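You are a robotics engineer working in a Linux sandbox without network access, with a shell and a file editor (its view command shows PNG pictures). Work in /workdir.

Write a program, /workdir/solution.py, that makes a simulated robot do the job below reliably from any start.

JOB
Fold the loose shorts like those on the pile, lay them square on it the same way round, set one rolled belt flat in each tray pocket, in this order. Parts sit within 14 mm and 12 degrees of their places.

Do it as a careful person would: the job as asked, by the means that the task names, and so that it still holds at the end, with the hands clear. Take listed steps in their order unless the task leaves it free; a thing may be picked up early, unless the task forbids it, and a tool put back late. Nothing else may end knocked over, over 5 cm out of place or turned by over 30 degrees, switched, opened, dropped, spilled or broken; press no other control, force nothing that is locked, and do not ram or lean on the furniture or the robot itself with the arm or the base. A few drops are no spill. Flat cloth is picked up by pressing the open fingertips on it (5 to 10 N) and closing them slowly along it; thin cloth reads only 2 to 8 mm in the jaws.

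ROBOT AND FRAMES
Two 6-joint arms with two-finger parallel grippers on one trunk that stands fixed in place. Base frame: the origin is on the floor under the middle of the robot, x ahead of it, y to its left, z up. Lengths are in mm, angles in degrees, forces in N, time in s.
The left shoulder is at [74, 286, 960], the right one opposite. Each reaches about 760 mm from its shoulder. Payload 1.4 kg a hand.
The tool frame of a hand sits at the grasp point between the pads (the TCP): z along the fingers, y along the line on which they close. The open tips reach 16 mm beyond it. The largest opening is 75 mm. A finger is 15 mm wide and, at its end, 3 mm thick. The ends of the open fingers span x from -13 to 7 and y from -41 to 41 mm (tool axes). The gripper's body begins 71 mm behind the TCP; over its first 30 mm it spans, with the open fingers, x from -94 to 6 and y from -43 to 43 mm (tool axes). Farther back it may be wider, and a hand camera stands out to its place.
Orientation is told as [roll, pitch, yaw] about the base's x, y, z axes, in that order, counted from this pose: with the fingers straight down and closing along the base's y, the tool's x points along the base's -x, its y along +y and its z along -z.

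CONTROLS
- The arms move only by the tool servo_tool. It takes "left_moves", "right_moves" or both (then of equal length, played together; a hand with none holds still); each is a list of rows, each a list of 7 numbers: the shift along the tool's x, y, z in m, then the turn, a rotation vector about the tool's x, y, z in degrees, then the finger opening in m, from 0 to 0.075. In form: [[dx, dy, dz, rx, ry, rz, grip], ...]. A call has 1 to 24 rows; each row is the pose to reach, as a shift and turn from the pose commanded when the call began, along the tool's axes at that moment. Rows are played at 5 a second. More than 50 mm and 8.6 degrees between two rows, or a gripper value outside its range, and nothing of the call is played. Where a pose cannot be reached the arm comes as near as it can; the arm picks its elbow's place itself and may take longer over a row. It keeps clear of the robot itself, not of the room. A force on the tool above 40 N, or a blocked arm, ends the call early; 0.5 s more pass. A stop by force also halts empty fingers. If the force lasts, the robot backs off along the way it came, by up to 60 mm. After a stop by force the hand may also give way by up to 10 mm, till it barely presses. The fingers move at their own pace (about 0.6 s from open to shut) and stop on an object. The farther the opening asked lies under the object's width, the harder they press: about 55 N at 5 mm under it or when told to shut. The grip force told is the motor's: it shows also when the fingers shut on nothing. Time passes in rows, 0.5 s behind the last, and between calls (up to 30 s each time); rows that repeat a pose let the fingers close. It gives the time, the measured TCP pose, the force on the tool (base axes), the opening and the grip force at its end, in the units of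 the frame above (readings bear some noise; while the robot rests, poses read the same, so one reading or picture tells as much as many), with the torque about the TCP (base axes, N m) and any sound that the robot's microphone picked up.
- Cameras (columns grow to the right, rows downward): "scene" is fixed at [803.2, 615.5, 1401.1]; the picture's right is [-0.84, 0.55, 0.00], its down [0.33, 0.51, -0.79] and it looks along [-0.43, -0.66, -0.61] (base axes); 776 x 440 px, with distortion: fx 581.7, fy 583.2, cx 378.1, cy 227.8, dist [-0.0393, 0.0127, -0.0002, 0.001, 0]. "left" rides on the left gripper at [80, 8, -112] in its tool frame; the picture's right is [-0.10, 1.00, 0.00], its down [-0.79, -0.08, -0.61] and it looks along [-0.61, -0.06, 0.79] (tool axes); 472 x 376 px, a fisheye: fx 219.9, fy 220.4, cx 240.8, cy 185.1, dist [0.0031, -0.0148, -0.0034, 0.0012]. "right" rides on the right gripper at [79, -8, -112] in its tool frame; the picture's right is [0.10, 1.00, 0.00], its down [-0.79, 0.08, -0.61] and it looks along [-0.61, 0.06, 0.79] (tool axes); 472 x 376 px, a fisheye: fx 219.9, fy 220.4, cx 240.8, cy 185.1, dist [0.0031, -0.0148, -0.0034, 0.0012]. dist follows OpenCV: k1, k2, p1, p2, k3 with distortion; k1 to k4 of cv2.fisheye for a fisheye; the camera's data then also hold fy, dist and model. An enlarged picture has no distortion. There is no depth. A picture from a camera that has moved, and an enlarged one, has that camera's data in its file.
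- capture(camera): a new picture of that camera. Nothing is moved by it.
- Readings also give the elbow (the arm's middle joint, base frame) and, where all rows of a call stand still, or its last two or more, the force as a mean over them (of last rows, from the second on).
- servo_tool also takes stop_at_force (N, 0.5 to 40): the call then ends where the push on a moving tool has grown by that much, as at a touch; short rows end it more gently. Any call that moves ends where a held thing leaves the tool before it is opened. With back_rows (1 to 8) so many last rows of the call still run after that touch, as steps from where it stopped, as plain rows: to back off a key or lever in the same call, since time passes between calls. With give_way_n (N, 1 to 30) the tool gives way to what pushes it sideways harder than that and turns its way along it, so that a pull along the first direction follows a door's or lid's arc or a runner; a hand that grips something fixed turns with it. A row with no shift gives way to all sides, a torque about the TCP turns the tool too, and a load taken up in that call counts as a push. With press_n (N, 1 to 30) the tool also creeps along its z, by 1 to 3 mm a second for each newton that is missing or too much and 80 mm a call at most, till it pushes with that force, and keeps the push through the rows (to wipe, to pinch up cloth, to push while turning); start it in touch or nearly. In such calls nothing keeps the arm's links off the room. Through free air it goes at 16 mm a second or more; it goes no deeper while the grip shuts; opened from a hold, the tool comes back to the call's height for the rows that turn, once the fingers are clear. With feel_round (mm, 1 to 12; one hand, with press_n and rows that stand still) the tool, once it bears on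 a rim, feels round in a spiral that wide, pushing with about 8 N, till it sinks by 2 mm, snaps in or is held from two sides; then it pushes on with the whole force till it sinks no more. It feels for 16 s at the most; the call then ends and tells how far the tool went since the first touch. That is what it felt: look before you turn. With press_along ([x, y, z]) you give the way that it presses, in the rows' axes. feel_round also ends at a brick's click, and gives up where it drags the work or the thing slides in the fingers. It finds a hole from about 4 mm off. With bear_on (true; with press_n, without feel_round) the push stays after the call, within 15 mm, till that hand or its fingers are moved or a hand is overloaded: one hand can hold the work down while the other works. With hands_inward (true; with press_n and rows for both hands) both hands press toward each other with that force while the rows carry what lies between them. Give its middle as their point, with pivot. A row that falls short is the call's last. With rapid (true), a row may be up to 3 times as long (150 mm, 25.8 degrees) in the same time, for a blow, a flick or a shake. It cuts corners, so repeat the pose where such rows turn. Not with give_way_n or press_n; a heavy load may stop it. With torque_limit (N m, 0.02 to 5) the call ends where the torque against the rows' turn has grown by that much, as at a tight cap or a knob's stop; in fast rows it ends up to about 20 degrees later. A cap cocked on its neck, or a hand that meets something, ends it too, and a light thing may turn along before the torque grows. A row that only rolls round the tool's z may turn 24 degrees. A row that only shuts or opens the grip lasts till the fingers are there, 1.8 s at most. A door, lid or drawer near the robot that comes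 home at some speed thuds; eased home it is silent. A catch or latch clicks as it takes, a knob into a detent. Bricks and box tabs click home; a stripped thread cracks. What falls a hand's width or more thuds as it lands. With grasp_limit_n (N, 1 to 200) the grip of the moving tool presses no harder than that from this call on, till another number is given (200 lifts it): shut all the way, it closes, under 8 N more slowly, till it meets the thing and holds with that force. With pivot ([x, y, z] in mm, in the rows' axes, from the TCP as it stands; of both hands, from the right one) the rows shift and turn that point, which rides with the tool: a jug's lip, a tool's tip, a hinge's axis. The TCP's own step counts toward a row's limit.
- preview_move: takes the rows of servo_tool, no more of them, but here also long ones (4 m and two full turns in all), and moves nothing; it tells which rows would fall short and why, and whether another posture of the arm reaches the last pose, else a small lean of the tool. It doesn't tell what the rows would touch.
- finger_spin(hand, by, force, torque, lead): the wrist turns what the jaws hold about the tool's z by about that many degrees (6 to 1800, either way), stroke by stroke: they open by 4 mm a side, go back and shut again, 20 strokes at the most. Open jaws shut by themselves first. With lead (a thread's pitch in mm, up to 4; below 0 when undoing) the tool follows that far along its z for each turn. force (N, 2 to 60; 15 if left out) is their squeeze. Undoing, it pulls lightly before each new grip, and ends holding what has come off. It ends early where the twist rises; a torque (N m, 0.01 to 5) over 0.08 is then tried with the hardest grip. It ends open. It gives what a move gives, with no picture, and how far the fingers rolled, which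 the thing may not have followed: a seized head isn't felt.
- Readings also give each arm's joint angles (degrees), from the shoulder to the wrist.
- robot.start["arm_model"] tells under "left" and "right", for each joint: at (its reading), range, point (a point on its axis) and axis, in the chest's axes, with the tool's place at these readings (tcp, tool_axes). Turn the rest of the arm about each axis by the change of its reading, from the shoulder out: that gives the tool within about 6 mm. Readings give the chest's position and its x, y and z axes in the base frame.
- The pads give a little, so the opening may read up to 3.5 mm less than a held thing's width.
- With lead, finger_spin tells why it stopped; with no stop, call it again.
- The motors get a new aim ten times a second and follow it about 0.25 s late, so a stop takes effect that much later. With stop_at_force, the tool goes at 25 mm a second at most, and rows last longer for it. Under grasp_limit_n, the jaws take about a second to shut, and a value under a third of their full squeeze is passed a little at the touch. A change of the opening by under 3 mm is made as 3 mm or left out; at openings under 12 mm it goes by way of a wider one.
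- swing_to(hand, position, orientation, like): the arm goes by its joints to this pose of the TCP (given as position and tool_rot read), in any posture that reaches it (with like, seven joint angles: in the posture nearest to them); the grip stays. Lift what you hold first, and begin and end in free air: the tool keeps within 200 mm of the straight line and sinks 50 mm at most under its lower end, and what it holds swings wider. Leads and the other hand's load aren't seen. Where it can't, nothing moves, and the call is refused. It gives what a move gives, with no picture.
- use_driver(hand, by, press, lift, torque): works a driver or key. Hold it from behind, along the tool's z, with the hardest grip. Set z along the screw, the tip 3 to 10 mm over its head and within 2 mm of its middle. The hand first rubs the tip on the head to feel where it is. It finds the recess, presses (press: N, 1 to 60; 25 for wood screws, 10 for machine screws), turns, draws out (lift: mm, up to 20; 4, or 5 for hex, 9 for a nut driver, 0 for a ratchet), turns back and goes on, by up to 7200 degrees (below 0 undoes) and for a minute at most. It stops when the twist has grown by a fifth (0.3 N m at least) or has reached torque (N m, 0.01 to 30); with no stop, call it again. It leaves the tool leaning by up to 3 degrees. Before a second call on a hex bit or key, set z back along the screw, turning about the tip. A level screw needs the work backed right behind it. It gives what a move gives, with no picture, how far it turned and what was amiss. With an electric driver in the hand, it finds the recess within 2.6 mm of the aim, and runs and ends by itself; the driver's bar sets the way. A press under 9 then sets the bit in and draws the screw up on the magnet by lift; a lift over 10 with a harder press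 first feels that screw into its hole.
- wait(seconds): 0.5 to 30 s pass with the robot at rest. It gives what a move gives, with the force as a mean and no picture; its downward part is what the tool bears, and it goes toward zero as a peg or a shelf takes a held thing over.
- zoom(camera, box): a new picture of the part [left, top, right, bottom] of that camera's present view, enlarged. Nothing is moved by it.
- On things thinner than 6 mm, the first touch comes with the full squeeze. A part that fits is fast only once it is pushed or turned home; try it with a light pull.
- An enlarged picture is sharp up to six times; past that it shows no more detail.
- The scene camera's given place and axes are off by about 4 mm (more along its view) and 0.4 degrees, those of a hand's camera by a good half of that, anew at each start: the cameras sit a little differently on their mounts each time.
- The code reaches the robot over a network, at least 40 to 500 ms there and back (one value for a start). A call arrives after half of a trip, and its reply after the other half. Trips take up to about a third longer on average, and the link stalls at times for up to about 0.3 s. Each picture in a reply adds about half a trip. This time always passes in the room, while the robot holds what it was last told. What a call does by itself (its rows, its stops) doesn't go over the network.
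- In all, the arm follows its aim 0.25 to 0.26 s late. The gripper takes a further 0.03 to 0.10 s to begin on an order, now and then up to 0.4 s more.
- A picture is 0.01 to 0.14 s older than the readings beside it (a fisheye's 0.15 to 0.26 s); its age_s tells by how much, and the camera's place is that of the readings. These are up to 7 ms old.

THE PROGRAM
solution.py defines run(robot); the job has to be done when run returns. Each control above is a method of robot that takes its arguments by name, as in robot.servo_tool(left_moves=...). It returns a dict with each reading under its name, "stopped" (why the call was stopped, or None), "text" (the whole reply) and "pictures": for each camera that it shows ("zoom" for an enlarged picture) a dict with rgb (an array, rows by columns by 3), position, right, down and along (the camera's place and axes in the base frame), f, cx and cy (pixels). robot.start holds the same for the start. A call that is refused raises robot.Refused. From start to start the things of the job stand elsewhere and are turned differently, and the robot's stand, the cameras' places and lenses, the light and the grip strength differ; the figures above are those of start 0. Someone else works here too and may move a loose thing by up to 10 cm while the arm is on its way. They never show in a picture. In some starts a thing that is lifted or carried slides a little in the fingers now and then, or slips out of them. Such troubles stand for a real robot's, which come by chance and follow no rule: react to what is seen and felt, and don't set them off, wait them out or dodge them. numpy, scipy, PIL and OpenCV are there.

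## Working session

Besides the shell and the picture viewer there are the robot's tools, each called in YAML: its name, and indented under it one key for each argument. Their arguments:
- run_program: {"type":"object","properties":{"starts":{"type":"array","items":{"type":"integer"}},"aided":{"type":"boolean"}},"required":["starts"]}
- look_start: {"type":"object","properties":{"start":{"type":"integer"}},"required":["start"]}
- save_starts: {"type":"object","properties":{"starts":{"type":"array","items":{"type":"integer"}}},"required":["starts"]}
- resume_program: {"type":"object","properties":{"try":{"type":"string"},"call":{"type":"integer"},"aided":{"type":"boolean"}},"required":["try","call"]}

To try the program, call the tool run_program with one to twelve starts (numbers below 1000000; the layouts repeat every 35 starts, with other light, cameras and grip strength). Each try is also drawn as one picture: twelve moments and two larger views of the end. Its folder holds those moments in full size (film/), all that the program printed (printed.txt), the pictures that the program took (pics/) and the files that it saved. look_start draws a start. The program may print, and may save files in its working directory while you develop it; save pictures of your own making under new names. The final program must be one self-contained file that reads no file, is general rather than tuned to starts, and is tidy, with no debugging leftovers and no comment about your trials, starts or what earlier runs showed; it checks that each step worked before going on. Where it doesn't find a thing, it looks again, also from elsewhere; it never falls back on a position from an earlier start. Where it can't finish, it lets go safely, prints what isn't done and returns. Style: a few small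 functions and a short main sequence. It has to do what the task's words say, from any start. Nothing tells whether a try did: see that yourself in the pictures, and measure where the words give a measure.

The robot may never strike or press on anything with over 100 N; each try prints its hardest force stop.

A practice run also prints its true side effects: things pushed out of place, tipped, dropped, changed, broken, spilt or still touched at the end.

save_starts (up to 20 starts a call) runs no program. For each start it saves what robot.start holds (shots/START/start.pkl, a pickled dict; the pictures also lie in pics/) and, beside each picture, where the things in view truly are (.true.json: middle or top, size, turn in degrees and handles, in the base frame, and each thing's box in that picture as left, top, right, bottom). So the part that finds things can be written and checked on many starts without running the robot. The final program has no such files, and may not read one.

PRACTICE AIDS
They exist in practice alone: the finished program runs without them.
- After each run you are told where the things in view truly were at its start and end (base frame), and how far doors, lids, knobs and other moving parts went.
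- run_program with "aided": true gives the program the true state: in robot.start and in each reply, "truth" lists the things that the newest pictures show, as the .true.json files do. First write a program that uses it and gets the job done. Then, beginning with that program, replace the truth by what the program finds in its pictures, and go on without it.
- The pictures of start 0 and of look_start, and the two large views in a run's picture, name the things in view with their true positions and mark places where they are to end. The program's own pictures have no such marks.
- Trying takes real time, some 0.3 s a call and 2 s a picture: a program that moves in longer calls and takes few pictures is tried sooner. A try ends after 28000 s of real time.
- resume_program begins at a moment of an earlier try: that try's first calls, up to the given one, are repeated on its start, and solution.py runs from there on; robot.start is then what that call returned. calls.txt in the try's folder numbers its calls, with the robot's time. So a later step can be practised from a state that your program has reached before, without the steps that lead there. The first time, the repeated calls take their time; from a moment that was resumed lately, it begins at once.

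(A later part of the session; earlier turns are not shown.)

```bash
cd /workdir; cat src/e_pile.py src/f_main.py; cat x11.py; cat mk.py
```

```text
# ---------------------------------------------------------------- onto the pile

def lie_of(outline):
    """Middle, heading and size of folded shorts that have their folds toward the robot and on the left."""
    def slant(side):
        first, last = (rim(outline, middle_of(outline) + s * way(side + 90), side) for s in (-85, 85))
        return wrap(heading_of(last - first) - side - 90)

    heading = 0
    for _ in range(4):
        heading += (slant(heading + 90) + slant(heading + 180)) / 2
    axes = turn('z', heading)[:2, :2]
    low, high = (outline @ axes).min(0), (outline @ axes).max(0)
    return at(axes @ (low + high) / 2), heading, high - low


def folded_outline(rig, world, middle, z):
    """The outline of folded shorts, seen from above by the left hand."""
    sideways = way(rig.left.bearing(middle) + 90)
    views = [overlook(rig, rig.left, at(middle + s * sideways, z), 350) for s in (-80, 80)]
    return outline_in(world, views, middle, z)


def left_to_go(path):
    return np.r_[np.cumsum(np.hypot(*np.diff(path, axis=0).T)[::-1])[::-1], 0]


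def trail(path, heading):
    """The headings that a towed packet takes: it swings into line fast on the table, slowly on the pile."""
    headings = [heading]
    for step, on_table in zip(np.diff(path, axis=0), np.interp(left_to_go(path), [100, 400], [0, 1])):
        share, course = np.degrees(np.hypot(*step) / (290 - 190 * on_table)), heading_of(step) + 13 * on_table
        middle = headings[-1] + share / 2 * np.sin(np.radians(course - headings[-1]))
        headings.append(headings[-1] + share * np.sin(np.radians(course - middle)))
    return np.array(headings)


def plan_tow(hand, start, heading, goal, final):
    """A path for the held corner, with the headings, that brings the packet to the goal at the final heading."""
    shares = np.linspace(0, 1, 25)

    def path(knots):
        return CubicSpline(shares[::6], [start[:2], *knots.reshape(4, 2)])(shares)

    def misses(knots):
        points = path(knots)
        headings, steps = trail(points, heading), np.diff(points, axis=0).T
        steering, lengths = wrap(heading_of(steps) - headings[:-1]), np.hypot(*steps)
        middle_miss = points[-1] - goal[:2] - 180 * (way(headings[-1]) - way(final))[:2]
        return np.r_[middle_miss, 3 * (headings[-1] - final), (0.01 + 0.03 * shares[1:] ** 2) * steering,
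                     0.5 * np.maximum(abs(steering) - 60, 0), 0.03 * lengths, 0.2 * np.diff(lengths),
                     2 * np.maximum(np.hypot(*(points - hand.base[:2]).T) - 748, 0)]

    lead = apart(start, goal) / 3 * way(final)[:2]
    guess = [start[:2] + (goal[:2] - start[:2]) * s - 4 * s * (1 - s) * lead for s in (0.25, 0.5, 0.75, 1)]
    points = path(least_squares(misses, np.ravel(guess), max_nfev=60).x)
    return points, trail(points, heading)


def flat_grip(hand, point, heading):
    """The pose with flat jaws at the point, the fingers as near to the heading as the reach allows."""
    radius, bearing = hand.radius(point), hand.bearing(point)
    swing = np.interp(radius, [480, 600, 700, 750], [60, 45, 25, 8])
    bank = np.interp(radius, [340, 480, 600, 700, 750], [35, 50, 62, 70, 76])
    rotation = lean_on(bearing + np.clip(heading - bearing, -swing, 26) + 90, -1, bank, 0)
    return point - 10 * rotation[:, 2], rotation


def silhouette(grid, view, outline, floor, thickness):
    """The table that a flat thing hides from a view."""
    scales = [(view.eye[2] - TABLE) / (view.eye[2] - floor - share * thickness) for share in (0, 0.5, 1)]
    return np.any([grid.fill(view.eye[:2] + (outline - view.eye[:2]) * np.reshape(scale, (-1, 1))) for scale in scales], 0)


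def watch_tow(rig, world):
    """A picture of the towed packet and the pile from the right hand, held high beside them."""
    share = np.interp(world.pile[1], [430, 850], [0, 1])
    rig.swing(rig.right, np.array([30, 30, 55, 30, 55, -112]) + share * np.array([35, 0, 0, -5, 25, 0]))
    return rig.look(rig.right)


def sight_turn(view, pile, shape, held, expected):
    """How far a shape has turned about the held point: the best match of its and the pile's silhouette."""
    grid = Grid((held[0] - 250, held[0] + 450), (held[1] - 480, held[1] + 300), 3.0)
    *colours, seen = grid.sample(view, TABLE)
    evidence = np.pad(seen * (1.0 * is_cloth(*colours) - is_wood(*colours)), 12).astype(np.float32)
    under, beside = silhouette(grid, view, pile, TABLE + 4, 26), grid.clearance(~grid.fill(pile))
    slips = np.hypot(*np.mgrid[-12:13, -12:13]) ** 2

    def match(angle):
        outline = held[:2] + shape @ turn('z', angle)[:2, :2].T
        columns, rows = np.clip(grid.cells(outline), 0, np.subtract(beside.shape[::-1], 1)).T
        floor = np.maximum(np.interp(beside[rows, columns], [0, 70], [PILE_TOP, TABLE]),
                           held[2] - 8 - 0.4 * np.linalg.norm(shape, axis=1))
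        hidden = (under | silhouette(grid, view, outline, floor + 4, 18)).astype(np.float32)
        return (cv2.matchTemplate(evidence, hidden, cv2.TM_CCORR) - 1.25 * slips).max() - 0.1 * (angle - expected) ** 2

    return max(expected + np.arange(-25, 26), key=match)


def take_packet(rig, world):
    """The left hand takes the folded shorts by their near left corner."""
    hand = rig.left
    rig.move({rig.right: (None, None, 0)})
    rig.rest(rig.right)
    world.pile_outline = folded_outline(rig, world, world.pile, PILE_TOP - 8)
    place, facing, _ = lie_of(world.pile_outline)
    for _ in range(TRIES):
        outline = folded_outline(rig, world, world.packet, TABLE + 14)
        middle, heading, size = lie_of(outline)
        for inset in range(45, 95, 5):
            edge = rim(outline, middle + (size[1] / 2 - inset) * way(heading + 90), heading + 180)
            held = edge + 12 * way(heading)
            goal = place + turn('z', facing - heading) @ (held - middle) + 5 * way(facing + 90)  # the underside lags
            if hand.radius(goal) < 740:
                break
        rotation = flat_grip(hand, edge, heading + 35)[1]
        rig.swing(hand, hand.posture(at(edge, 930), rotation))
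        edges = {hand: (edge + 3 * UP, rotation)}
        scoop(rig, edges, 70, 8)
        if holds(hand, 2.4):
            pull = heading + heading_of((-88, 150 - inset))
            world.tow = held, goal, pull, facing - heading, 0.93 * (outline[::4] - held[:2])
            return
        withdraw(rig, edges, 70)
    raise Trouble('the folded shorts could not be taken up')


def tow(rig, world):
    """Tow the folded shorts onto the pile in legs, steering by how they are seen to turn."""
    hand, (point, goal, pull, final, shape) = rig.left, world.tow
    fingers, turned = heading_of(hand.goal[1][:, 2]), 0
    for rest in (430, 280, 170, 85, 0):
        points, headings = plan_tow(hand, point, pull + turned, goal, pull + final)
        to_go = left_to_go(points)
        leg = [i for i in range(1, len(points)) if to_go[i] >= rest][::-int(np.ceil(24 / to_go[-2]))][::-1]
        if not leg:
            continue
        heights = np.interp(to_go, [0, 80], [PILE_TOP + 26, PILE_TOP + 38])
        path = [flat_grip(hand, at(points[i], heights[i]), fingers + headings[i] - pull) for i in leg]
        rig.move({hand: path}, step=45, hold=1, load=0.7)
        rig.settle(hand, within=4 if rest else 2)
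        check_hold(hand)
        if rest:
            point = at(points[leg[-1]], heights[leg[-1]])
            turned = sight_turn(watch_tow(rig, world), world.pile_outline[::4], shape, point, headings[leg[-1]] - pull)


def leave_packet(rig, world):
    """Draw the fingers off the folded shorts, and see that they lie square on the pile."""
    hand, (place, facing, size) = rig.left, lie_of(world.pile_outline)
    rig.move({hand: (hand.goal[0] - 6 * UP, None)}, load=0)
    rig.move({hand: (None, None, 28)}, rows=2, hold=1)
    clear = hand.goal[0] - 45 * hand.goal[1][:, 2] - 25 * way(facing)
    rig.move({hand: [(clear, None), (clear + 80 * UP, None)]})
    hand.trim = np.zeros(3)
    rig.rest(rig.right)
    middle, heading, extent = lie_of(folded_outline(rig, world, world.pile, PILE_TOP + 10))
    rig.rest(hand)
    if apart(middle, place) > 20 or abs(heading - facing) > 12 or (extent - size).max() > 35:
        raise Trouble('the shorts do not lie square on the pile')
# ---------------------------------------------------------------- the job

def let_go(rig):
    """Set down what the hands hold, open them and take them clear."""
    for hand in rig.hands:
        hand.restart()
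        if hand.grip == 0 and hand.width > 1:
            rig.move({hand: (at(hand.goal[0], min(hand.goal[0][2], 810)), None)}, step=25)
    rig.move({hand: (None, None, min(75, hand.width + 25)) for hand in rig.hands}, hold=1)
    rig.rest(*rig.hands)


def attempt(rig, world, goal, steps):
    """Take the steps toward a goal. Tells whether they all worked."""
    try:
        for step in steps:
            step(rig, world)
        return True
    except (Trouble, rig.robot.Refused) as trouble:
        print(f'Not done: {goal} ({trouble}).')
        let_go(rig)
        return False


FOLDING = [take_corner, draw_out, catch_corner, lay_out, take_spine, fold_along, take_middle, fold_across]


def run(robot):
    rig, world = Rig(robot), World()
    if attempt(rig, world, 'the shorts and the belts', [survey, find_cloth]):
        attempt(rig, world, 'folding and stacking the shorts', [clear_table, *FOLDING, take_packet, tow, leave_packet])
        attempt(rig, world, 'filling the tray', [fill_tray])
for n in 'lie_of find_spine raised_belts set_aside'.split(): traced(n)
for n in 'pinch scoop'.split(): traced(n,widths)
REF={}
def shorts_truth(*vs):
    for v in vs:
        for t in v.truth or []:
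            if 'own_corners' in t: return t
_move=Rig.move
def move(s,targets,**k):
    r=_move(s,targets,**k);import sys
    if sys._getframe(1).f_code.co_name=='scoop' and (k.get('hold') and k.get('rows')):
        print('     sc',k.get('rows'),*[f"{h.name[0]} e={h.pose()[0]-h.goal[0]} F={np.array(NOW['r'][h.name+'_wrist_force'])} T={h.trim[2]:.1f}" for h in targets])
    return r
Rig.move=move
_turn=sight_turn
def sight_turn(view,pile,shape,held,expected):
    a=_turn(view,pile,shape,held,expected);t=shorts_truth(view)
    if t and 'P' in REF:
        P=np.array(t['own_corners']+[t['neck']])@[1,1j,0];Q=REF['P'];r=((P-P.mean())*(Q-Q.mean()).conj()).sum()
        print('turn expected %.1f seen %.1f rigid %.1f'%(expected,a,np.degrees(np.angle(r))),held)
    else: print('turn expected %.1f seen %.1f'%(expected,a))
    return a
_folded=folded_outline
def folded_outline(rig,world,middle,z):
    o=_folded(rig,world,middle,z);T=[t for e in LOG[-2:] for t in e['truth'] or []];s=[t for t in T if 'own_corners' in t]
    if s and z<760: REF['P']=np.array(s[0]['own_corners']+[s[0]['neck']])@[1,1j,0]
    return o
_leave=leave_packet
def leave_packet(rig,world):
    try: _leave(rig,world)
    except Trouble as e: print('TROUBLE',e)
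    try: scene(rig,world.pile,480)
    except Exception: pass
    T=[t for e in LOG[:-4:-1] for t in e['truth'] or []];s=[t for t in T if 'own_corners' in t];p=[t for t in T if t['name'].startswith('folded') and t['centre'][2]>758]
    if s and p:
        s,p=s[0],p[0];R=turn('z',p['yaw']+90);f=lambda k:((np.array(s[k])-p['centre'])@R).round().astype(int).tolist()
        print('RESULT centre',f('centre'),'corners',f('corners'),'own',f('own_corners'),'neck',f('neck'),s['top_z'],s['lies_open'],p['centre'],p['yaw'])
def run(robot): steps(robot,survey,find_cloth,clear_table,*FOLDING,take_packet,tow,leave_packet,fill_tray)
#!/usr/bin/env python3
# mk.py exp.py [runs stage [from]]
import sys,glob,pickle,zlib,base64
st={};fr=None
if len(sys.argv)>2:
    for name in sys.argv[2].split(','):
        R=[r for r in glob.glob(f'runs/{name}*') if r.endswith(name) or '_' not in name][0];calls=[l.split() for l in open(R+'/calls.txt')];fr=sys.argv[3]
        S=[s for s in pickle.load(open(R+'/states.pkl','rb')) if s[0]==fr][-1];st[S[1]]=base64.b64encode(zlib.compress(S[2])).decode()
        print(R,'call',max([int(l[0]) for l in calls if float(l[1])<=S[1]+0.05]),'t',S[1])
    if len(sys.argv)>4: fr=sys.argv[4]
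src='\n\n'.join(open(f).read() for f in sorted(glob.glob('src/[a-z]_*.py')))
open('solution.py','w').write(src if sys.argv[1]=='final' else src+open('dev.py').read()+f'STATE={st!r}\nFROM={fr!r}\n'+open(sys.argv[1]).read())
```

```bash
cd /workdir; cat src/b_things.py; cat dev.py; cat t68.py; cat ed1.py sm.sh lg.sh
```

```text
# ---------------------------------------------------------------- belts and tray in pictures

BELT_TOP = TABLE + 36
TRAY_BOX = np.array([[x, y, z] for x in (-75, 75) for y in (-75, 75) for z in (TABLE, TABLE + 22)])
COMPASS = np.array([way(a)[:2] for a in range(0, 360, 10)])


class Grid:
    """A map of part of the table: rows run along x, columns along y."""

    def __init__(self, x_range, y_range, cell):
        self.origin, self.cell = np.array([x_range[0], y_range[0]], float), cell
        self.x, self.y = np.meshgrid(np.arange(*x_range, cell), np.arange(*y_range, cell), indexing='ij')

    def sample(self, view, z):
        """The view's colours on a level plane, and where it sees that plane."""
        pixels = view.pixels(np.dstack([self.x, self.y, 0 * self.x + z])).astype(np.float32)
        maps = [cv2.remap(plane.astype(np.float32), pixels, None, cv2.INTER_LINEAR) for plane in view.colours()]
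        steep = np.hypot(self.x - view.eye[0], self.y - view.eye[1]) < 2.6 * (view.eye[2] - z)
        return (*maps, view.clear(pixels) & steep)

    def points(self, cells):
        """Table coordinates of (column, row) cells."""
        return np.asarray(cells, float)[..., ::-1] * self.cell + self.origin

    def cells(self, points):
        return np.round((np.asarray(points)[..., :2] - self.origin) / self.cell)[..., ::-1].astype(np.int32)

    def fill(self, polygon):
        return cv2.fillPoly(np.zeros(self.x.shape, np.uint8), [self.cells(polygon)], 1) > 0

    def clearance(self, free):
        return cv2.distanceTransform(np.pad(free, 1).astype(np.uint8), cv2.DIST_L2, 5)[1:-1, 1:-1] * self.cell


BENCH = Grid((100, 1000), (-900, 1200), 2.0)


def outlines(mask, least=0):
    found = cv2.findContours(mask.astype(np.uint8), cv2.RETR_EXTERNAL, cv2.CHAIN_APPROX_NONE)[0]
    return [contour[:, 0] for contour in found if cv2.contourArea(contour) >= least]


def disc(radius):
    x, y = np.ogrid[-int(radius):int(radius) + 1, -int(radius):int(radius) + 1]
    return (np.hypot(x, y) <= radius + 0.3).astype(np.uint8)


def closed(mask, radius):
    return cv2.morphologyEx(mask.astype(np.uint8), cv2.MORPH_CLOSE, disc(radius)) > 0


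def opened(mask, radius):
    return cv2.morphologyEx(mask.astype(np.uint8), cv2.MORPH_OPEN, disc(radius)) > 0


def ring_mean(plane, inner, outer):
    x, y = np.ogrid[-outer:outer + 1, -outer:outer + 1]
    ring = ((np.hypot(x, y) >= inner) & (np.hypot(x, y) <= outer)).astype(np.float32)
    return cv2.filter2D(plane.astype(np.float32), -1, ring / ring.sum())


def find_belts(view, top=BELT_TOP):
    """The tops of the belts that lie flat: olive rings round a dark hole."""
    light, red, yellow, seen = BENCH.sample(view, top)
    olive = (red < -0.07) & (yellow - red > 0.04) & (light < -0.15) & seen
    hole = ring_mean(light, 6, 10) - ring_mean(light, 0, 3)
    share = ring_mean(olive, 5, 10)
    scores = np.where((share > 0.8) & (ring_mean(olive, 17, 19) < 0.5) & (hole > 0.15), hole + 4 * share, 0)
    tops = []
    while scores.max() > 0:
        peak = np.unravel_index(scores.argmax(), scores.shape)
        near = tuple(slice(max(0, i - 4), i + 5) for i in peak)
        weights = np.maximum(hole[near] - hole[near].max() / 2, 0)
        tops.append(at([np.average(grid[near], weights=weights) for grid in (BENCH.x, BENCH.y)], top))
        scores[np.hypot(BENCH.x - tops[-1][0], BENCH.y - tops[-1][1]) < 45] = 0
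    return tops


def fit_tray(view, outline):
    """Middle and heading of a tray whose silhouette is the outline, or None."""
    level = TRAY_BOX[:, 2].mean()
    seen = view.on_plane(outline, level)[:, :2]
    middle, size, angle = cv2.minAreaRect(seen.astype(np.float32))
    if min(size) < 110 or max(size) > 280:
        return None

    def misses(x):
        rays = TRAY_BOX @ turn('z', x[2]).T * [x[3], x[3], 1] + at(x, 0) - view.eye
        cast = view.eye + rays * (level - view.eye[2]) / rays[:, 2:]
        hidden = (cast[:, :2] @ COMPASS.T).max(0) - (seen @ COMPASS.T).max(0)
        return np.r_[np.where(hidden > 0, 2 * np.log1p(abs(hidden) / 2), hidden), 60 * (x[3] - 1)]

    fit = least_squares(misses, [*middle, angle, 1], x_scale=[1, 1, 1, 0.01], loss='soft_l1', max_nfev=25)
    good = abs(fit.x[3] - 1) < 0.18 and np.percentile(abs(fit.fun), 70) < 3.5
    return (at(fit.x, level), fit.x[2]) if good and 100 < fit.x[0] < 950 else None


def find_trays(view):
    """The tray as [(middle, heading)] if the picture shows it whole."""
    _, red, yellow = view.colours()
    hulls = [cv2.convexHull(outline)[:, 0] for outline in outlines(closed((red > 0.2) & (yellow > -0.05), 2), 200)]
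    fits = [fit_tray(view, hull) for hull in hulls if view.clear(hull).all() and view.rays(hull)[:, 2].max() < -0.3]
    return [fit for fit in fits if fit]


def gather(points, radius):
    """Middles of the clusters of points, the fullest first."""
    points, middles = np.array(points).reshape(-1, 3), []
    while len(points):
        near = np.linalg.norm(points[:, None] - points, axis=2) < radius
        middles.append(np.median(points[near[near.sum(1).argmax()]], axis=0))
        points = points[np.linalg.norm(points - middles[-1], axis=1) > max(radius, 40)]
    return middles


# ---------------------------------------------------------------- calibration

POSTURES = [(-39, -20, 150, -8, 47, -86), (-16, -15, 99, 31, 84, -83), (22, 7, 122, -4, 96, -76),
            (31, 3, 90, 72, 110, -47), (-8, 49, 44, 81, 82, -105), (-27, 29, 76, 79, 87, 7),
            (14, 47, 51, 54, 111, 38), (28, 0, 106, 54, 131, 75), (7, -2, 148, -28, 110, 100),
            (6, 2, 103, 70, 88, 86), (-41, 13, 78, 58, 42, 53)]
ARM_SPREAD = [0.6, 0.8, 0.8, 2.5, 2.5, 2.5, 0.001, 0.05, 0.05, 0.15, 0.3, 0.3, 2.5, 2, 2.5]
SPREADS = np.array(2 * ARM_SPREAD + 2 * [0.25, 0.25, 0.25, 2, 2, 2] + [0.3, 0.3, 0.3, 4, 4, 6])


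def set_errors(rig, scores):
    """Share out the errors, given in units of their spreads. Straight ahead, an arm is read almost truly."""
    rig.scores, values = scores, scores * SPREADS
    for hand, own in zip(rig.hands, values[:30].reshape(2, 15)):
        ahead = np.array([0, 25, 75, 80, 90, 0])
        moved = hand.forward(ahead + own[:6])[0] - hand.forward(ahead)[0]
        hand.errors = np.r_[own[:12], own[12:] - moved[:3, 3]]
    rig.mounts = dict(zip(('left', 'right', 'scene'), values[30:].reshape(3, 6)))


def sightings(views, marks, gate):
    """(view, index of the mark, ray in the camera's axes) for each belt or tray seen near a mark."""
    for view, points in views:
        for point in points:
            index = np.linalg.norm(marks - point, axis=1).argmin()
            if np.linalg.norm(marks[index] - point) < gate:
                ray = (point - view.eye) @ view.axes
                yield view, index, ray / np.linalg.norm(ray)


def robust_fit(misses, x, weights, scale):
    """Gauss-Newton on rows of misses, heeding outliers less; weights hold x near zero."""
    for _ in range(3):
        miss = misses(x)
        slopes = np.stack([(misses(x + 1e-3 * unit) - miss) / 1e-3 for unit in np.eye(len(x))], -1)
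        step = np.zeros(len(x))
        for _ in range(15):
            trust = 1 / (1 + ((miss + slopes @ step) ** 2).sum(1) / scale ** 2)
            normal = np.einsum('n,nki,nkj->ij', trust, slopes, slopes, optimize=True) + np.diag(weights)
            step = -np.linalg.solve(normal, np.einsum('n,nki,nk->i', trust, slopes, miss) + weights * x)
        x = x + step
    return x


def adjust(rig, marks, seen, scale):
    """Fit the errors of the arms and cameras, and the marks, to the sightings."""
    groups = []
    for hand in (*rig.hands, None):
        own = [(view.told, view.q, index, ray) for view, index, ray in seen if view.hand is hand]
        groups += [(hand, *map(np.array, zip(*own)))] if own else []

    def misses(x):
        set_errors(rig, x[:48])
        places, parts = marks + x[48:].reshape(-1, 2) @ np.eye(2, 3), []
        for hand, told, q, index, rays in groups:
            mount = rig.mounts[hand.name if hand else 'scene']
            poses = told @ frame(mount[3:], spin(mount[:3]))
            poses = hand.correction(q) @ poses if hand else poses
            local = ((places[index] - poses[:, :3, 3])[:, None] @ poses[:, :3, :3])[:, 0]
            parts.append((local / np.linalg.norm(local, axis=1)[:, None] - rays) / 0.003)
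        return np.vstack(parts)

    loose = np.zeros(2 * len(marks))
    x = robust_fit(misses, np.r_[rig.scores, loose], np.r_[np.ones(48), loose + 1e-5], scale)
    set_errors(rig, x[:48])
    return marks + x[48:].reshape(-1, 2) @ np.eye(2, 3)


def fit_views(rig, views, passes):
    """Adjust in passes of (gate, scale); gives the belts' places."""
    for gate, scale in passes:
        belts = [find_belts(view) for view in views]
        trays = [[middle for middle, _ in find_trays(view)] for view in views]
        trusted = 1 if gate > 40 and len(belts[0]) >= 3 else len(views)
        marks = np.array(gather(sum(belts[:trusted], []), gate / 2)[:4] + gather(sum(trays, []), gate)[:1])
        if len(marks) < 3:
            raise Trouble('the belts and the tray were not found')
        seen = list(sightings(zip(views, map(list.__add__, belts, trays)), marks, gate))
        marks = adjust(rig, marks, seen, scale)
        for view in views:
            view.correct()
    return [mark for mark in marks if mark[2] == BELT_TOP]


def tour(rig, hand, middle):
    """Pictures of the things from many postures of one arm."""
    facing = np.clip(hand.bearing(middle), -50, 50) * hand.axes[0, 2]
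    views = [rig.look(hand) for posture in POSTURES if rig.swing(hand, np.add(posture, [facing, 0, 0, 0, 0, 0]))]
    rig.rest(hand)
    return views


# ======== development wrapper
import pickle,time,traceback
np.set_printoptions(precision=1,suppress=True,linewidth=200)
import builtins
def print(*a): builtins.print(*a,file=open('out.txt','a'),flush=True)
LOG=[];STATES=[];NOW={'t':0};T0=time.time()
_call,_look=Rig.call,Rig.look
def call(s,control,**a):
    r=_call(s,control,**a);NOW['t']=r.get('time_s',NOW['t']);NOW['r']=r
    ex=[l[:170] for l in r['text'].split('\n') if l and not l.startswith(('left_','right_','chest','time_s','left joints','right joints','truth','stops so far','hardest','stopped in'))] if control in('servo_tool','swing_to') else []
    if ex or r.get('stopped'): print('   !!',NOW['t'],control,r.get('stopped'),ex)
    return r
def look(s,hand=None,box=None):
    v=_look(s,hand,box);r=NOW['r'];pic=dict(r['pictures']['zoom' if box else v.name])
    import sys;f=sys._getframe(1);tag=f.f_code.co_name+'<'+f.f_back.f_code.co_name
    e=dict(pic=pic,cam=v.name,q=v.q,opening=v.opening,truth=r.get('truth'),t=NOW['t'],tag=tag,cal=(s.left.errors,s.right.errors,s.mounts,s.wood),pose={h.name:h.pose() for h in s.hands})
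    pic['rgb']=cv2.imencode('.png',pic['rgb'])[1]
    LOG.append(e);open('log.pkl','ab').write(pickle.dumps(e));v.truth=r.get('truth');v.index=len(LOG)-1
    return v
Rig.call,Rig.look=call,look
def say(rig,tag,*hs):
    for h in hs or rig.hands:
        p,R=h.pose();print(f"{tag} t={NOW['t']} {h.name[0]} p={p} e={p-h.goal[0]} re={twist(R@h.goal[1].T)} w={h.width} q={h.q.astype(int)}")
def mark(rig,world,name):
    st=dict(hands=[h.__dict__ for h in rig.hands],mounts=rig.mounts,wood=rig.wood,scores=rig.scores,world=world.__dict__)
    STATES.append((name,NOW['t'],pickle.dumps(st)));pickle.dump(STATES,open('states.pkl','wb'));print('==',name,'t',NOW['t'],'real',int(time.time()-T0))
def restore(robot):
    import zlib,base64
    st=pickle.loads(zlib.decompress(base64.b64decode(STATE[min(STATE,key=lambda t:abs(t-robot.start['time_s']))])));rig=Rig.__new__(Rig);rig.robot=robot;rig.mounts=st['mounts'];rig.wood=st['wood'];rig.scores=st['scores']
    rig.left,rig.right=rig.hands=tuple(Hand.__new__(Hand) for _ in 'lr')
    for h,d in zip(rig.hands,st['hands']): h.__dict__=d
    world=World();world.__dict__.update(st['world']);return rig,world
def steps(robot,*fs):
    rig,world=restore(robot) if STATE else (Rig(robot),World())
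    names=[f.__name__ for f in fs]
    try:
        for f in fs[names.index(FROM) if FROM in names else 0:]:
            mark(rig,world,f.__name__);f(rig,world)
        mark(rig,world,'end')
    except Exception: print(traceback.format_exc()[-1500:]);builtins.print(traceback.format_exc()[-150:])
    rig.look()
def traced(name,after=None):
    f=globals()[name]
    def g(*a,**k):
        r=f(*a,**k)
        short=lambda x: x.name if isinstance(x,Hand) else '' if isinstance(x,(Rig,World,View)) else 'R' if getattr(x,'shape',0)==(3,3) else '..' if getattr(x,'size',0)>24 else '('+' '.join(map(short,x))+')' if isinstance(x,(tuple,list)) else '{'+' '.join(short(k)+':'+short(v) for k,v in x.items())+'}' if isinstance(x,dict) else f'{x:.1f}' if isinstance(x,float) else str(x)
        print(f"{NOW['t']:.0f} {name}",short(a),'->',short(r))
        if after: after(*a)
        return r
    globals()[name]=g
def scene(rig,p,size):
    "enlarged scene picture round a point"
    v=View(rig,None,SCENE[0]);c=v.pixels(np.array(p,float));r=size/2*v.focus[0]/np.linalg.norm(v.eye-p);H,W=v.rgb.shape[:2]
    return rig.look(None,[int(max(0,c[0]-r*1.3)),int(max(0,c[1]-r*.8)),int(min(W,c[0]+r*1.3)),int(min(H,c[1]+r*.8))])
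SCENE=[]
_steps=steps
def steps(robot,*fs):
    SCENE.append(robot.capture(camera='scene')['pictures']['scene']);_steps(robot,*fs)
def cloth_truth(*vs):
    for v in vs:
        for t in v.truth or []:
            if 'own_corners' in t: return np.array(t['own_corners'])
def widths(rig,*a): print('      w',rig.left.width,rig.right.width)
from ov import *
def sharpness(outline,tip,r):
    ring=outline[abs(np.linalg.norm(outline-tip[:2],axis=1)-r)<2]-tip[:2]
    a=wrap(heading_of(ring.T)-70);return np.ptp(a),a.min()+70,a.max()+70
ims=[];lab=[]
for R in sorted(glob.glob('runs/0[789]*_start*')):
    run,s=R.split('/')[1].split('_start');s=int(s)
    if int(run)<75 or not __import__('os').path.exists(R+'/log.pkl'): continue
    rig,V=replay(run,s);w=World();w.pile=at((500,2000));w.pile_area=np.zeros(BENCH.x.shape,bool);out=''
    for v in V:
        if 'find_loose' in v.e['tag']:
            held=v.e['pose']['left'][0];o=outline_in(w,[v],held-[300,0,0],TABLE+5);tip=corner(o[np.linalg.norm(o-held[:2],axis=1)<374],-110)
            out+=f' d={apart(tip,held):.0f} {(tip-held)[:2].round()} {np.round([sharpness(o,tip,r) for r in (20,35)]).astype(int).tolist()}'
            if run=='092': ims.append(ortho([v],(250,760,held[1]-230,held[1]+150),1.5,745,50,(500,held[1])));lab.append(f'{run} {s}')
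    if out: print(run,s,out)
mont(ims,'v/a.png',6,1,lab)
import re
def sub(path,old,new):
    path=path if '.' in path else f'src/{path}.py'
    s=open(path).read();assert s.count(old)==1,(path,old,s.count(old));open(path,'w').write(s.replace(old,new))
def fn(path,name,new):
    path=path if '.' in path else f'src/{path}.py'
    s=open(path).read();m=re.search(r'^def '+name+r'\(.*?(?=^\S[^\n]*\n(?<!^def '+name+r'\())',s+'\n#\n',re.S|re.M) 
    i=s.index('def '+name+'(');j=re.search(r'\n\n\n(?=\S)|\Z',s[i:]);open(path,'w').write(s[:i]+new.strip('\n')+(s[i+j.start():] or '\n'))
#!/bin/bash
r=$1;shift
for s in "$@"; do echo "--- $s"; grep -E "^(flat|half|folded|RESULT|TROUBLE|turn|left_b|.*Trouble:|.*Error)|lie_of|!!|scoop|^      w|     sc" runs/${r}_start$s/out.txt | sed -z 's/\n      w/ w/g' | sed 's/ 740\. *\]/]/g; s/; the commanded pose is now the measured one//; s/servo_tool//; s/ hand out of reach, approached as far as the arm can//' | cut -c1-200; done
#!/bin/bash
# lg.sh run from-stage starts...
r=$1;f=$2;shift;shift
for s in "$@"; do echo "=== $s"; sed -n "/== $f/,\$p" runs/${r}_start$s/out.txt | grep -v '^  File\|^    [a-z~^ ]*[a-z~^(]\{3\}\|^ t=\|^Trace\|^== \(flat\|half\|folded\|ending\)' | sed 's/ hand out of reach, approached as far as the arm can//; s/ 740\. *\]/]/g; s/; the commanded pose is now the measured one//; s/servo_tool//' | tr -d "'" | cut -c1-${W:-190} | sed -z 's/\n      w/ w/g'; done
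```

```bash
cd /workdir; cat src/c_parts.py
```

```text
# ---------------------------------------------------------------- the table

CORNERS = np.array([[1, 1, 0], [1, -1, 0], [-1, -1, 0], [-1, 1, 0]])
SEAM = np.array([[30, 215], [-100, 245], [-180, 278], [-330, 325], [-480, 325]])  # from the waist's middle, with room
REACHES = (655, 690)  # from an arm's base to a belt: with ease, and at most


class World:
    """What is known of the table and the things on it."""
    belts = tray = home = edge = free = waist = None


def square(middle, heading, half):
    return at(middle) + half * CORNERS @ turn('z', heading).T


def distances(point):
    return np.hypot(BENCH.x - point[0], BENCH.y - point[1])


def cheapest(costs, allowed, z):
    best = np.unravel_index(np.where(allowed, costs, np.inf).argmin(), costs.shape)
    return np.array([BENCH.x[best], BENCH.y[best], z])


def aim(hand, point, distance):
    """A pose with the fingers pointing at the point, from as nearly above as the arm gets."""
    rotations = [tool(hand.bearing(point), tilt) for tilt in range(10, 70, 5)]
    poses = [(point - distance * rotation[:, 2], rotation) for rotation in rotations]
    return next((pose for pose in poses if hand.shortfall(*pose) + hand.stretch(*pose) < 3), None) or aim(
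        hand, at(hand.base + 0.9 * (point - hand.base), point[2]), distance)


def peek(rig, hand, point, distance=170):
    rig.move({hand: aim(hand, point, distance)}, hold=1)
    return rig.look(hand)


def search(rig, point, distances):
    """Views of a point from the right hand, then of the table from the scene camera and from the hand."""
    for distance in distances:
        yield peek(rig, rig.right, point, distance)
    rig.rest(*rig.hands)
    yield rig.look()
    for y in (-500, -300, -100, 100):
        yield peek(rig, rig.right, at((520, y)), 330)


def vote(views, z, test):
    """Where on a level plane most views, the nearer ones counting more, pass a colour test."""
    passed = total = 1e-30
    for view in views:
        *colours, seen = BENCH.sample(view, z)
        weight = seen * (1 if view.hand else 16) / np.hypot(distances(view.eye), view.eye[2] - z) ** 4
        passed, total = passed + weight * test(*colours), total + weight
    return (passed - 1e-30) / total


def is_wood(light, red, yellow):
    return (red + yellow > -0.13) & (red < 0.09) & (abs(yellow) < 0.13) & (light > -0.6)


def is_cloth(light, red, yellow):
    """Clearly bluer than grey, or a paler sheen right beside that."""
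    blue = -red - yellow
    typical = np.median(np.r_[blue[(blue > 0.52) & (light > -1.6)], 0.65])
    sure = opened((cv2.blur(blue, (3, 3)) > 0.75 * typical) & (yellow < -0.15), 2)
    return (cv2.dilate(sure.astype(np.uint8), disc(4)) > 0) & (blue > 0.45 * typical)


def sight_tray(views, near):
    """The tray's middle and heading; of its four like headings, the one nearest to near."""
    trays = [tray for view in views for tray in find_trays(view)]
    if not trays:
        return None
    middle = gather([place for place, _ in trays], 10)[0]
    turns = [heading for place, heading in trays if apart(place, middle) < 15]
    heading = np.degrees(np.angle(np.exp(4j * np.radians(turns)).sum())) / 4
    return middle, near + wrap(heading - near, 90)


def map_table(world, views):
    """Where the table is free, or will be once the belts, the tray and the heap are moved."""
    wood = vote(views, TABLE + 8, is_wood) > 0.6
    rows = wood[:, (BENCH.y[0] > -200) & (BENCH.y[0] < 500)].mean(1)
    world.edge = BENCH.x[np.argmax(rows > 0.5), 0]
    cloth = opened(vote(views, TABLE + 8, is_cloth) > 0.3, 10)
    loose = BENCH.fill(square(*world.tray, 90)) | (BENCH.clearance(~cloth) < 40)
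    for belt in world.belts:
        loose |= distances(belt) < 45
    taken = ~(wood | loose) & (BENCH.x > world.edge + 20)
    taken &= opened(taken, 4) | (BENCH.clearance(~loose) > 30)
    taken = cv2.morphologyEx(taken.astype(np.uint8), cv2.MORPH_CLOSE, np.ones((1, 101), np.uint8))
    world.free = ~closed(taken, 12) & (BENCH.x > world.edge + 20) & (BENCH.y > BENCH.y.min())


def survey(rig, world):
    """Calibrate the arms and cameras on the belts and the tray, and map the table."""
    rig.move({hand: (None, None, 0) for hand in rig.hands})
    rig.rest(*rig.hands)
    views = [rig.look()]
    things = find_belts(views[0]) + [middle for middle, _ in find_trays(views[0])]
    middle = np.median(things, axis=0) if things else at((500, 0))
    for hand in rig.hands[::-1]:
        views += tour(rig, hand, middle)
    for y in (middle[1] - 250, -650):
        place = np.array([400, y, 1080])
        rig.move({rig.right: (place, tool(rig.right.bearing(place), 0))})
        views.append(rig.look(rig.right))
    world.belts = fit_views(rig, views, [(70, 8), (24, 3), (14, 1.5)])
    world.tray = world.home = sight_tray(views, 0)
    if len(world.belts) < 4 or not world.tray:
        raise Trouble('the four belts and the tray were not all found')
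    map_table(world, views)


def filling_place(hand, world):
    """Where the tray can be filled: at home, or a straight push short of it. Gives the push too."""
    middle, heading = world.home
    pushes = sorted(heading + 90 * np.arange(-2, 3), key=lambda push: abs(wrap(push - hand.bearing(middle))))[:2]
    for reach, short, push in product(REACHES, [0, *range(20, 200, 5)], pushes):
        place = middle - short * way(push)
        if (max(map(hand.radius, square(place, heading, 36))) < reach + 12 * (short == 0)
                and (short == 0 or world.free[BENCH.fill(square(place, heading, 80))].all())):
            return place, push
    raise Trouble('the tray stands out of reach')


def tray_spot(hand, world, area):
    """Where the tray can wait beside the area, or None."""
    if not area[BENCH.fill(square(*world.tray, 78))].any():
        return world.tray
    room = cv2.erode((world.free & ~area).astype(np.uint8), np.ones((81, 81), np.uint8)) > 0
    room &= (abs(BENCH.y - world.waist[1] + 350) < 150) & (distances(hand.base) < 715)
    if room.any():
        costs = distances(hand.base) - 5 * np.minimum(BENCH.clearance(room), 16)
        return cheapest(costs, room, TABLE), world.tray[1] - wrap(world.tray[1], 90)


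def belt_spots(hand, world, barred, reach):
    """Where the belts in the barred part of the table can wait outside it, or None."""
    radii, room = distances(hand.base), BENCH.clearance(world.free)
    beside = BENCH.clearance(~barred)
    usable = (room > 50) & (beside > 30) & (radii > 280) & (radii < reach)
    places, spots = list(world.belts), {}
    for i in sorted(range(4), key=lambda i: hand.radius(places[i])):
        if beside[tuple(BENCH.cells(places[i])[::-1])] < 26:
            allowed = usable & np.all([distances(place) > 82 for place in places[:i] + places[i + 1:]], axis=0)
            if not allowed.any():
                return None
            places[i] = spots[i] = cheapest(radii - 0.4 * BENCH.y - 5 * np.minimum(room, 68), allowed, BELT_TOP)
    return spots


def lay_area(waist, margin=0):
    """The table that the spread shorts take up, with a margin on their right for the hand."""
    right = SEAM * [1, -1] - margin * np.outer([0.4, 0.6, 1, 1, 1], [0, 1])
    return BENCH.fill(np.r_[SEAM, right[::-1]] + waist[:2])


def plan_table(hand, world):
    """Choose where the shorts are spread out. Gives the waiting places of the tray and the belts."""
    fixed = ~world.free & (BENCH.x > world.edge + 110)
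    for y in range(int(np.clip(world.pile[1] - 470, 0, 120)), 201, 10):
        world.waist = at((690 + 0.075 * y, y))
        if (lay_area(world.waist, 30) & fixed & (BENCH.y < y)).sum() < 25:
            break
    trays = [world.home, (filling_place(hand, world)[0], world.home[1])]
    for margin, reach in product((45, 20, 0), REACHES):
        spot = tray_spot(hand, world, lay_area(world.waist, margin))
        if spot:
            barred = np.any([BENCH.fill(square(*tray, 92)) for tray in trays + [spot]], axis=0)
            barred |= lay_area(world.waist, margin + 20) | (BENCH.y > world.waist[1])
            spots = belt_spots(hand, world, barred, reach)
            if spots is not None:
                return spot, spots
    raise Trouble('there is no room to spread out the shorts')


# ---------------------------------------------------------------- handling the belts and the tray

def strain(hand, world, pose):
    """Zero for a pose in reach that keeps the hand off the robot's base and its camera off the things."""
    camera, wrist = pose[0] + pose[1] @ CAMERA, pose[0] - 200 * pose[1][:, 2]
    crowded = camera[2] < TABLE + 58 and (any(apart(belt, camera) < 60 for belt in world.belts)
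                                          or not world.free[distances(camera) < 35].all())
    return (max(0, hand.shortfall(*pose) - 2) + hand.stretch(pose[0] + 65 * UP, pose[1]) / 10
            + max(0, 205 - min(wrist[0], camera[0])) + max(0, TABLE + (58 if crowded else 20) - camera[2]))


def lower(rig, hand, pose, opening=None, fully=True):
    """Come down on a pose from straight above; fully, also by what the joints' friction holds back."""
    position, rotation = pose
    if not rig.move({hand: [(position + 65 * UP, rotation, opening), (position + 24 * UP, None)]}, hold=1):
        return False
    rig.settle(hand, within=1.5)
    arrived = rig.move({hand: pose}, rows=3, hold=1)
    above = hand.pose()[0][2] - position[2]
    if arrived and fully and above > 3:
        hand.trim[2] -= min(above, 10)
        return rig.move({hand: pose}, rows=2, hold=1)
    return arrived


def rise(rig, hand, height=65, opening=None):
    """Open or shut the fingers, then go straight up."""
    if opening is not None:
        rig.move({hand: (None, None, opening)})
    risen = rig.move({hand: (hand.goal[0] + height * UP, None)}, rows=3)
    hand.trim = np.zeros(3)
    return risen


def sight_belt(rig, world, index):
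    """Look for one belt from above its last known place, then from farther off."""
    others = world.belts[:index] + world.belts[index + 1:]
    for view in search(rig, world.belts[index], (170, 320)):
        found = [belt for belt in find_belts(view) if all(apart(belt, other) > 30 for other in others)]
        if found:
            return min(found, key=lambda belt: apart(belt, world.belts[index]))
    raise Trouble('a belt was lost from sight')


def belt_grip(hand, world, top, tilt):
    """(strain, pose) of the easiest grip on a flat belt at that tilt."""
    grips = []
    for swing in (0, -45, 45, -90, 90):
        heading = hand.bearing(top) + swing
        pose = tips_at(top + 5 * way(heading) - 15 * UP, tool(heading, tilt))
        grips.append((strain(hand, world, pose) + abs(swing) / 45, pose))
        if grips[0][0] == 0 or hand.radius(top) > 400:
            break
    return min(grips, key=lambda grip: grip[0])


def belt_poses(hand, world, start, goal):
    """Poses for taking a belt and setting it down, as like in tilt as can be."""
    tilts = np.arange(0, 56, 5)
    picks, places = ([belt_grip(hand, world, top, tilt) for tilt in tilts] for top in (start, goal))
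    costs = [[3 * (pick[0] + place[0]) for place in places] for pick in picks]
    costs += abs(tilts[:, None] - tilts) + 0.1 * abs(tilts - 30)
    i, j = np.unravel_index(costs.argmin(), costs.shape)
    return picks[i][1], places[j][1]


def carry_belt(rig, hand, world, index, goal):
    """One try at setting a belt down with its top at the goal."""
    pick, place = belt_poses(hand, world, world.belts[index], goal)
    held = lower(rig, hand, pick, 75) and rise(rig, hand, opening=0) and 46 < hand.width < 62
    if held:
        held = lower(rig, hand, place) and 46 < hand.width < 62
        world.belts[index] = goal if held else at(hand.pose()[0], BELT_TOP)
    rise(rig, hand, opening=63 if held and goal[2] > BELT_TOP else 75)
    if not held:
        rig.rest(hand)


def set_aside(rig, hand, world, index):
    """Carry a belt to free table that both hands reach easily."""
    room = BENCH.clearance(world.free & ~BENCH.fill(square(*world.tray, 90)))
    for other in world.belts:
        room = np.minimum(room, distances(other) - 30)
    reaches = np.maximum(distances(rig.left.base), distances(rig.right.base))
    carry_belt(rig, hand, world, index, cheapest(reaches, (room > 70) & (BENCH.x > 400), BELT_TOP))


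def bring_belt(rig, world, index, goal):
    """Find a belt afresh and, unless it is at the goal, try once to carry it there. Tells whether it was."""
    for _ in range(3):
        known, world.belts[index] = world.belts[index], sight_belt(rig, world, index)
        if apart(world.belts[index], known) < 12:
            break
    if goal[2] == BELT_TOP and apart(world.belts[index], goal) < 12:
        return True
    if rig.right.radius(world.belts[index]) > REACHES[1]:
        rig.rest(rig.right)
        set_aside(rig, rig.left, world, index)
        rig.rest(rig.left)
    else:
        carry_belt(rig, rig.right, world, index, goal)
    return False


def check_tray(rig, world):
    """Look for the tray till it is seen where it was last known. Gives that view."""
    for _ in range(4):
        for view in search(rig, world.tray[0], (300, 380)):
            tray = sight_tray([view], world.tray[1])
            if tray:
                known, world.tray = world.tray, tray
                if apart(known[0], tray[0]) < 12:
                    return view
                break
        else:
            break
    raise Trouble('the tray was lost from sight')


def tray_poses(hand, world, goal):
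    """Poses for holding the tray by a wall or a divider, where it stands and at the goal."""
    options = []
    for quarter in range(0, 360, 90):
        if abs(wrap(world.tray[1] + quarter - hand.bearing(world.tray[0]))) < 70:
            for side, tilt in product((0, 73, -73), range(25, 56, 5)):
                poses = [tips_at(at(middle, TABLE + 9) + turn('z', heading + quarter) @ [-38, side, 0],
                                 tool(heading + quarter, tilt)) for middle, heading in (world.tray, goal)]
                options.append((sum(strain(hand, world, pose) for pose in poses) + abs(side) / 40 + tilt / 50, poses))
    return min(options, key=lambda option: option[0])[1]


def move_tray(rig, world, goal):
    """Carry the empty tray till it is seen at the goal."""
    hand = rig.right
    for _ in range(6):
        check_tray(rig, world)
        if apart(world.tray[0], goal[0]) < 8 and abs(world.tray[1] - goal[1]) < 5:
            return
        pick, place = tray_poses(hand, world, goal)
        held = lower(rig, hand, pick, 34) and rise(rig, hand, opening=0) and hand.width > 0.5
        if held:
            held = lower(rig, hand, place)
            world.tray = at(goal[0] + hand.pose()[0] - place[0]), goal[1]
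        rise(rig, hand, opening=30)
        if not held:
            rig.rest(hand)
    raise Trouble('the tray could not be moved')


def push_tray(rig, world, heading):
    """Slide the filled tray along the heading to its home, with the open fingers on its near wall."""
    hand, ends = rig.right, [world.tray[0] - 95 * way(heading), world.home[0] - 80 * way(heading)]
    options = [[tips_at(at(end, TABLE + 6), tool(heading, tilt)) for end in ends] for tilt in range(25, 56, 5)]
    start, end = min(options, key=lambda poses: sum(strain(hand, world, pose) for pose in poses))
    if lower(rig, hand, start, 75) and rig.move({hand: end}, step=10, hold=1):
        rig.settle(hand)
        rig.move({hand: (end[0] - 15 * way(heading), None)}, rows=2)
        world.tray = world.home
    rise(rig, hand)


def clear_table(rig, world):
    """Set the belts and the tray aside, to make room for the shorts."""
    spot, spots = plan_table(rig.right, world)
    for index, goal in spots.items():
        if not any(bring_belt(rig, world, index, goal) for _ in range(6)):
            raise Trouble('a belt could not be set aside')
    if spot is not world.tray:
        move_tray(rig, world, spot)
    rig.rest(rig.right)


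def check_pockets(rig, world):
    """Look at the tray. Gives its empty pockets and the indices of the belts that are in none."""
    found = find_belts(check_tray(rig, world), BELT_TOP + 4)
    pockets = [at(pocket, BELT_TOP + 4) for pocket in square(*world.tray, 36)]
    seated = [pocket for pocket in pockets if any(abs(turn('z', -world.tray[1]) @ (belt - pocket)).max() < 10 for belt in found)]
    gaps = np.reshape([apart(belt, pocket) for belt in world.belts for pocket in seated], (4, -1))
    matches = dict(zip(*linear_sum_assignment(gaps)))
    for index, pocket in matches.items():
        world.belts[index] = seated[pocket]
    return [pocket for pocket in pockets if not any(pocket is other for other in seated)], set(range(4)) - set(matches)


def raised_belts(rig, world):
    """The belts in the tray that stand higher than the others, as views from left and right show."""
    hand, eyes, places = rig.right, [], []
    position, rotation = aim(hand, world.tray[0], 270)
    for side in (-1, 1):
        rig.move({hand: (position + 130 * side * rotation[:, 1] - 20 * way(hand.bearing(position)), rotation)}, hold=1)
        view = rig.look(hand)
        found = find_belts(view, BELT_TOP + 4)
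        eyes.append(view.eye)
        places.append([next((top for top in found if apart(top, belt) < 25), np.nan * UP) for belt in world.belts])
    base = eyes[1] - eyes[0]
    heights = np.subtract(*places) @ base / (base @ base) * (eyes[0][2] - BELT_TOP)
    return np.flatnonzero(heights > np.sort(heights)[1] + 4.5).tolist()


def fill_tray(rig, world):
    """Bring the tray back and set a belt flat in each pocket, the far ones first."""
    hand = rig.right
    place, heading = filling_place(hand, world)
    move_tray(rig, world, (place, world.home[1]))
    for _ in range(16):
        empty, loose = check_pockets(rig, world)
        raised = [] if empty else raised_belts(rig, world)
        if empty:
            index = max(loose, key=lambda i: (apart(world.belts[i], world.tray[0]) < 110, hand.radius(world.belts[i])))
            bring_belt(rig, world, index, max(empty, key=hand.radius))
        elif raised:
            set_aside(rig, hand, world, raised[0])
        else:
            break
    else:
        raise Trouble('not every pocket has its belt')
    for _ in range(3):
        if (world.home[0] - world.tray[0]) @ way(heading) > 12:
            push_tray(rig, world, heading)
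            check_tray(rig, world)
    rig.rest(hand)
```

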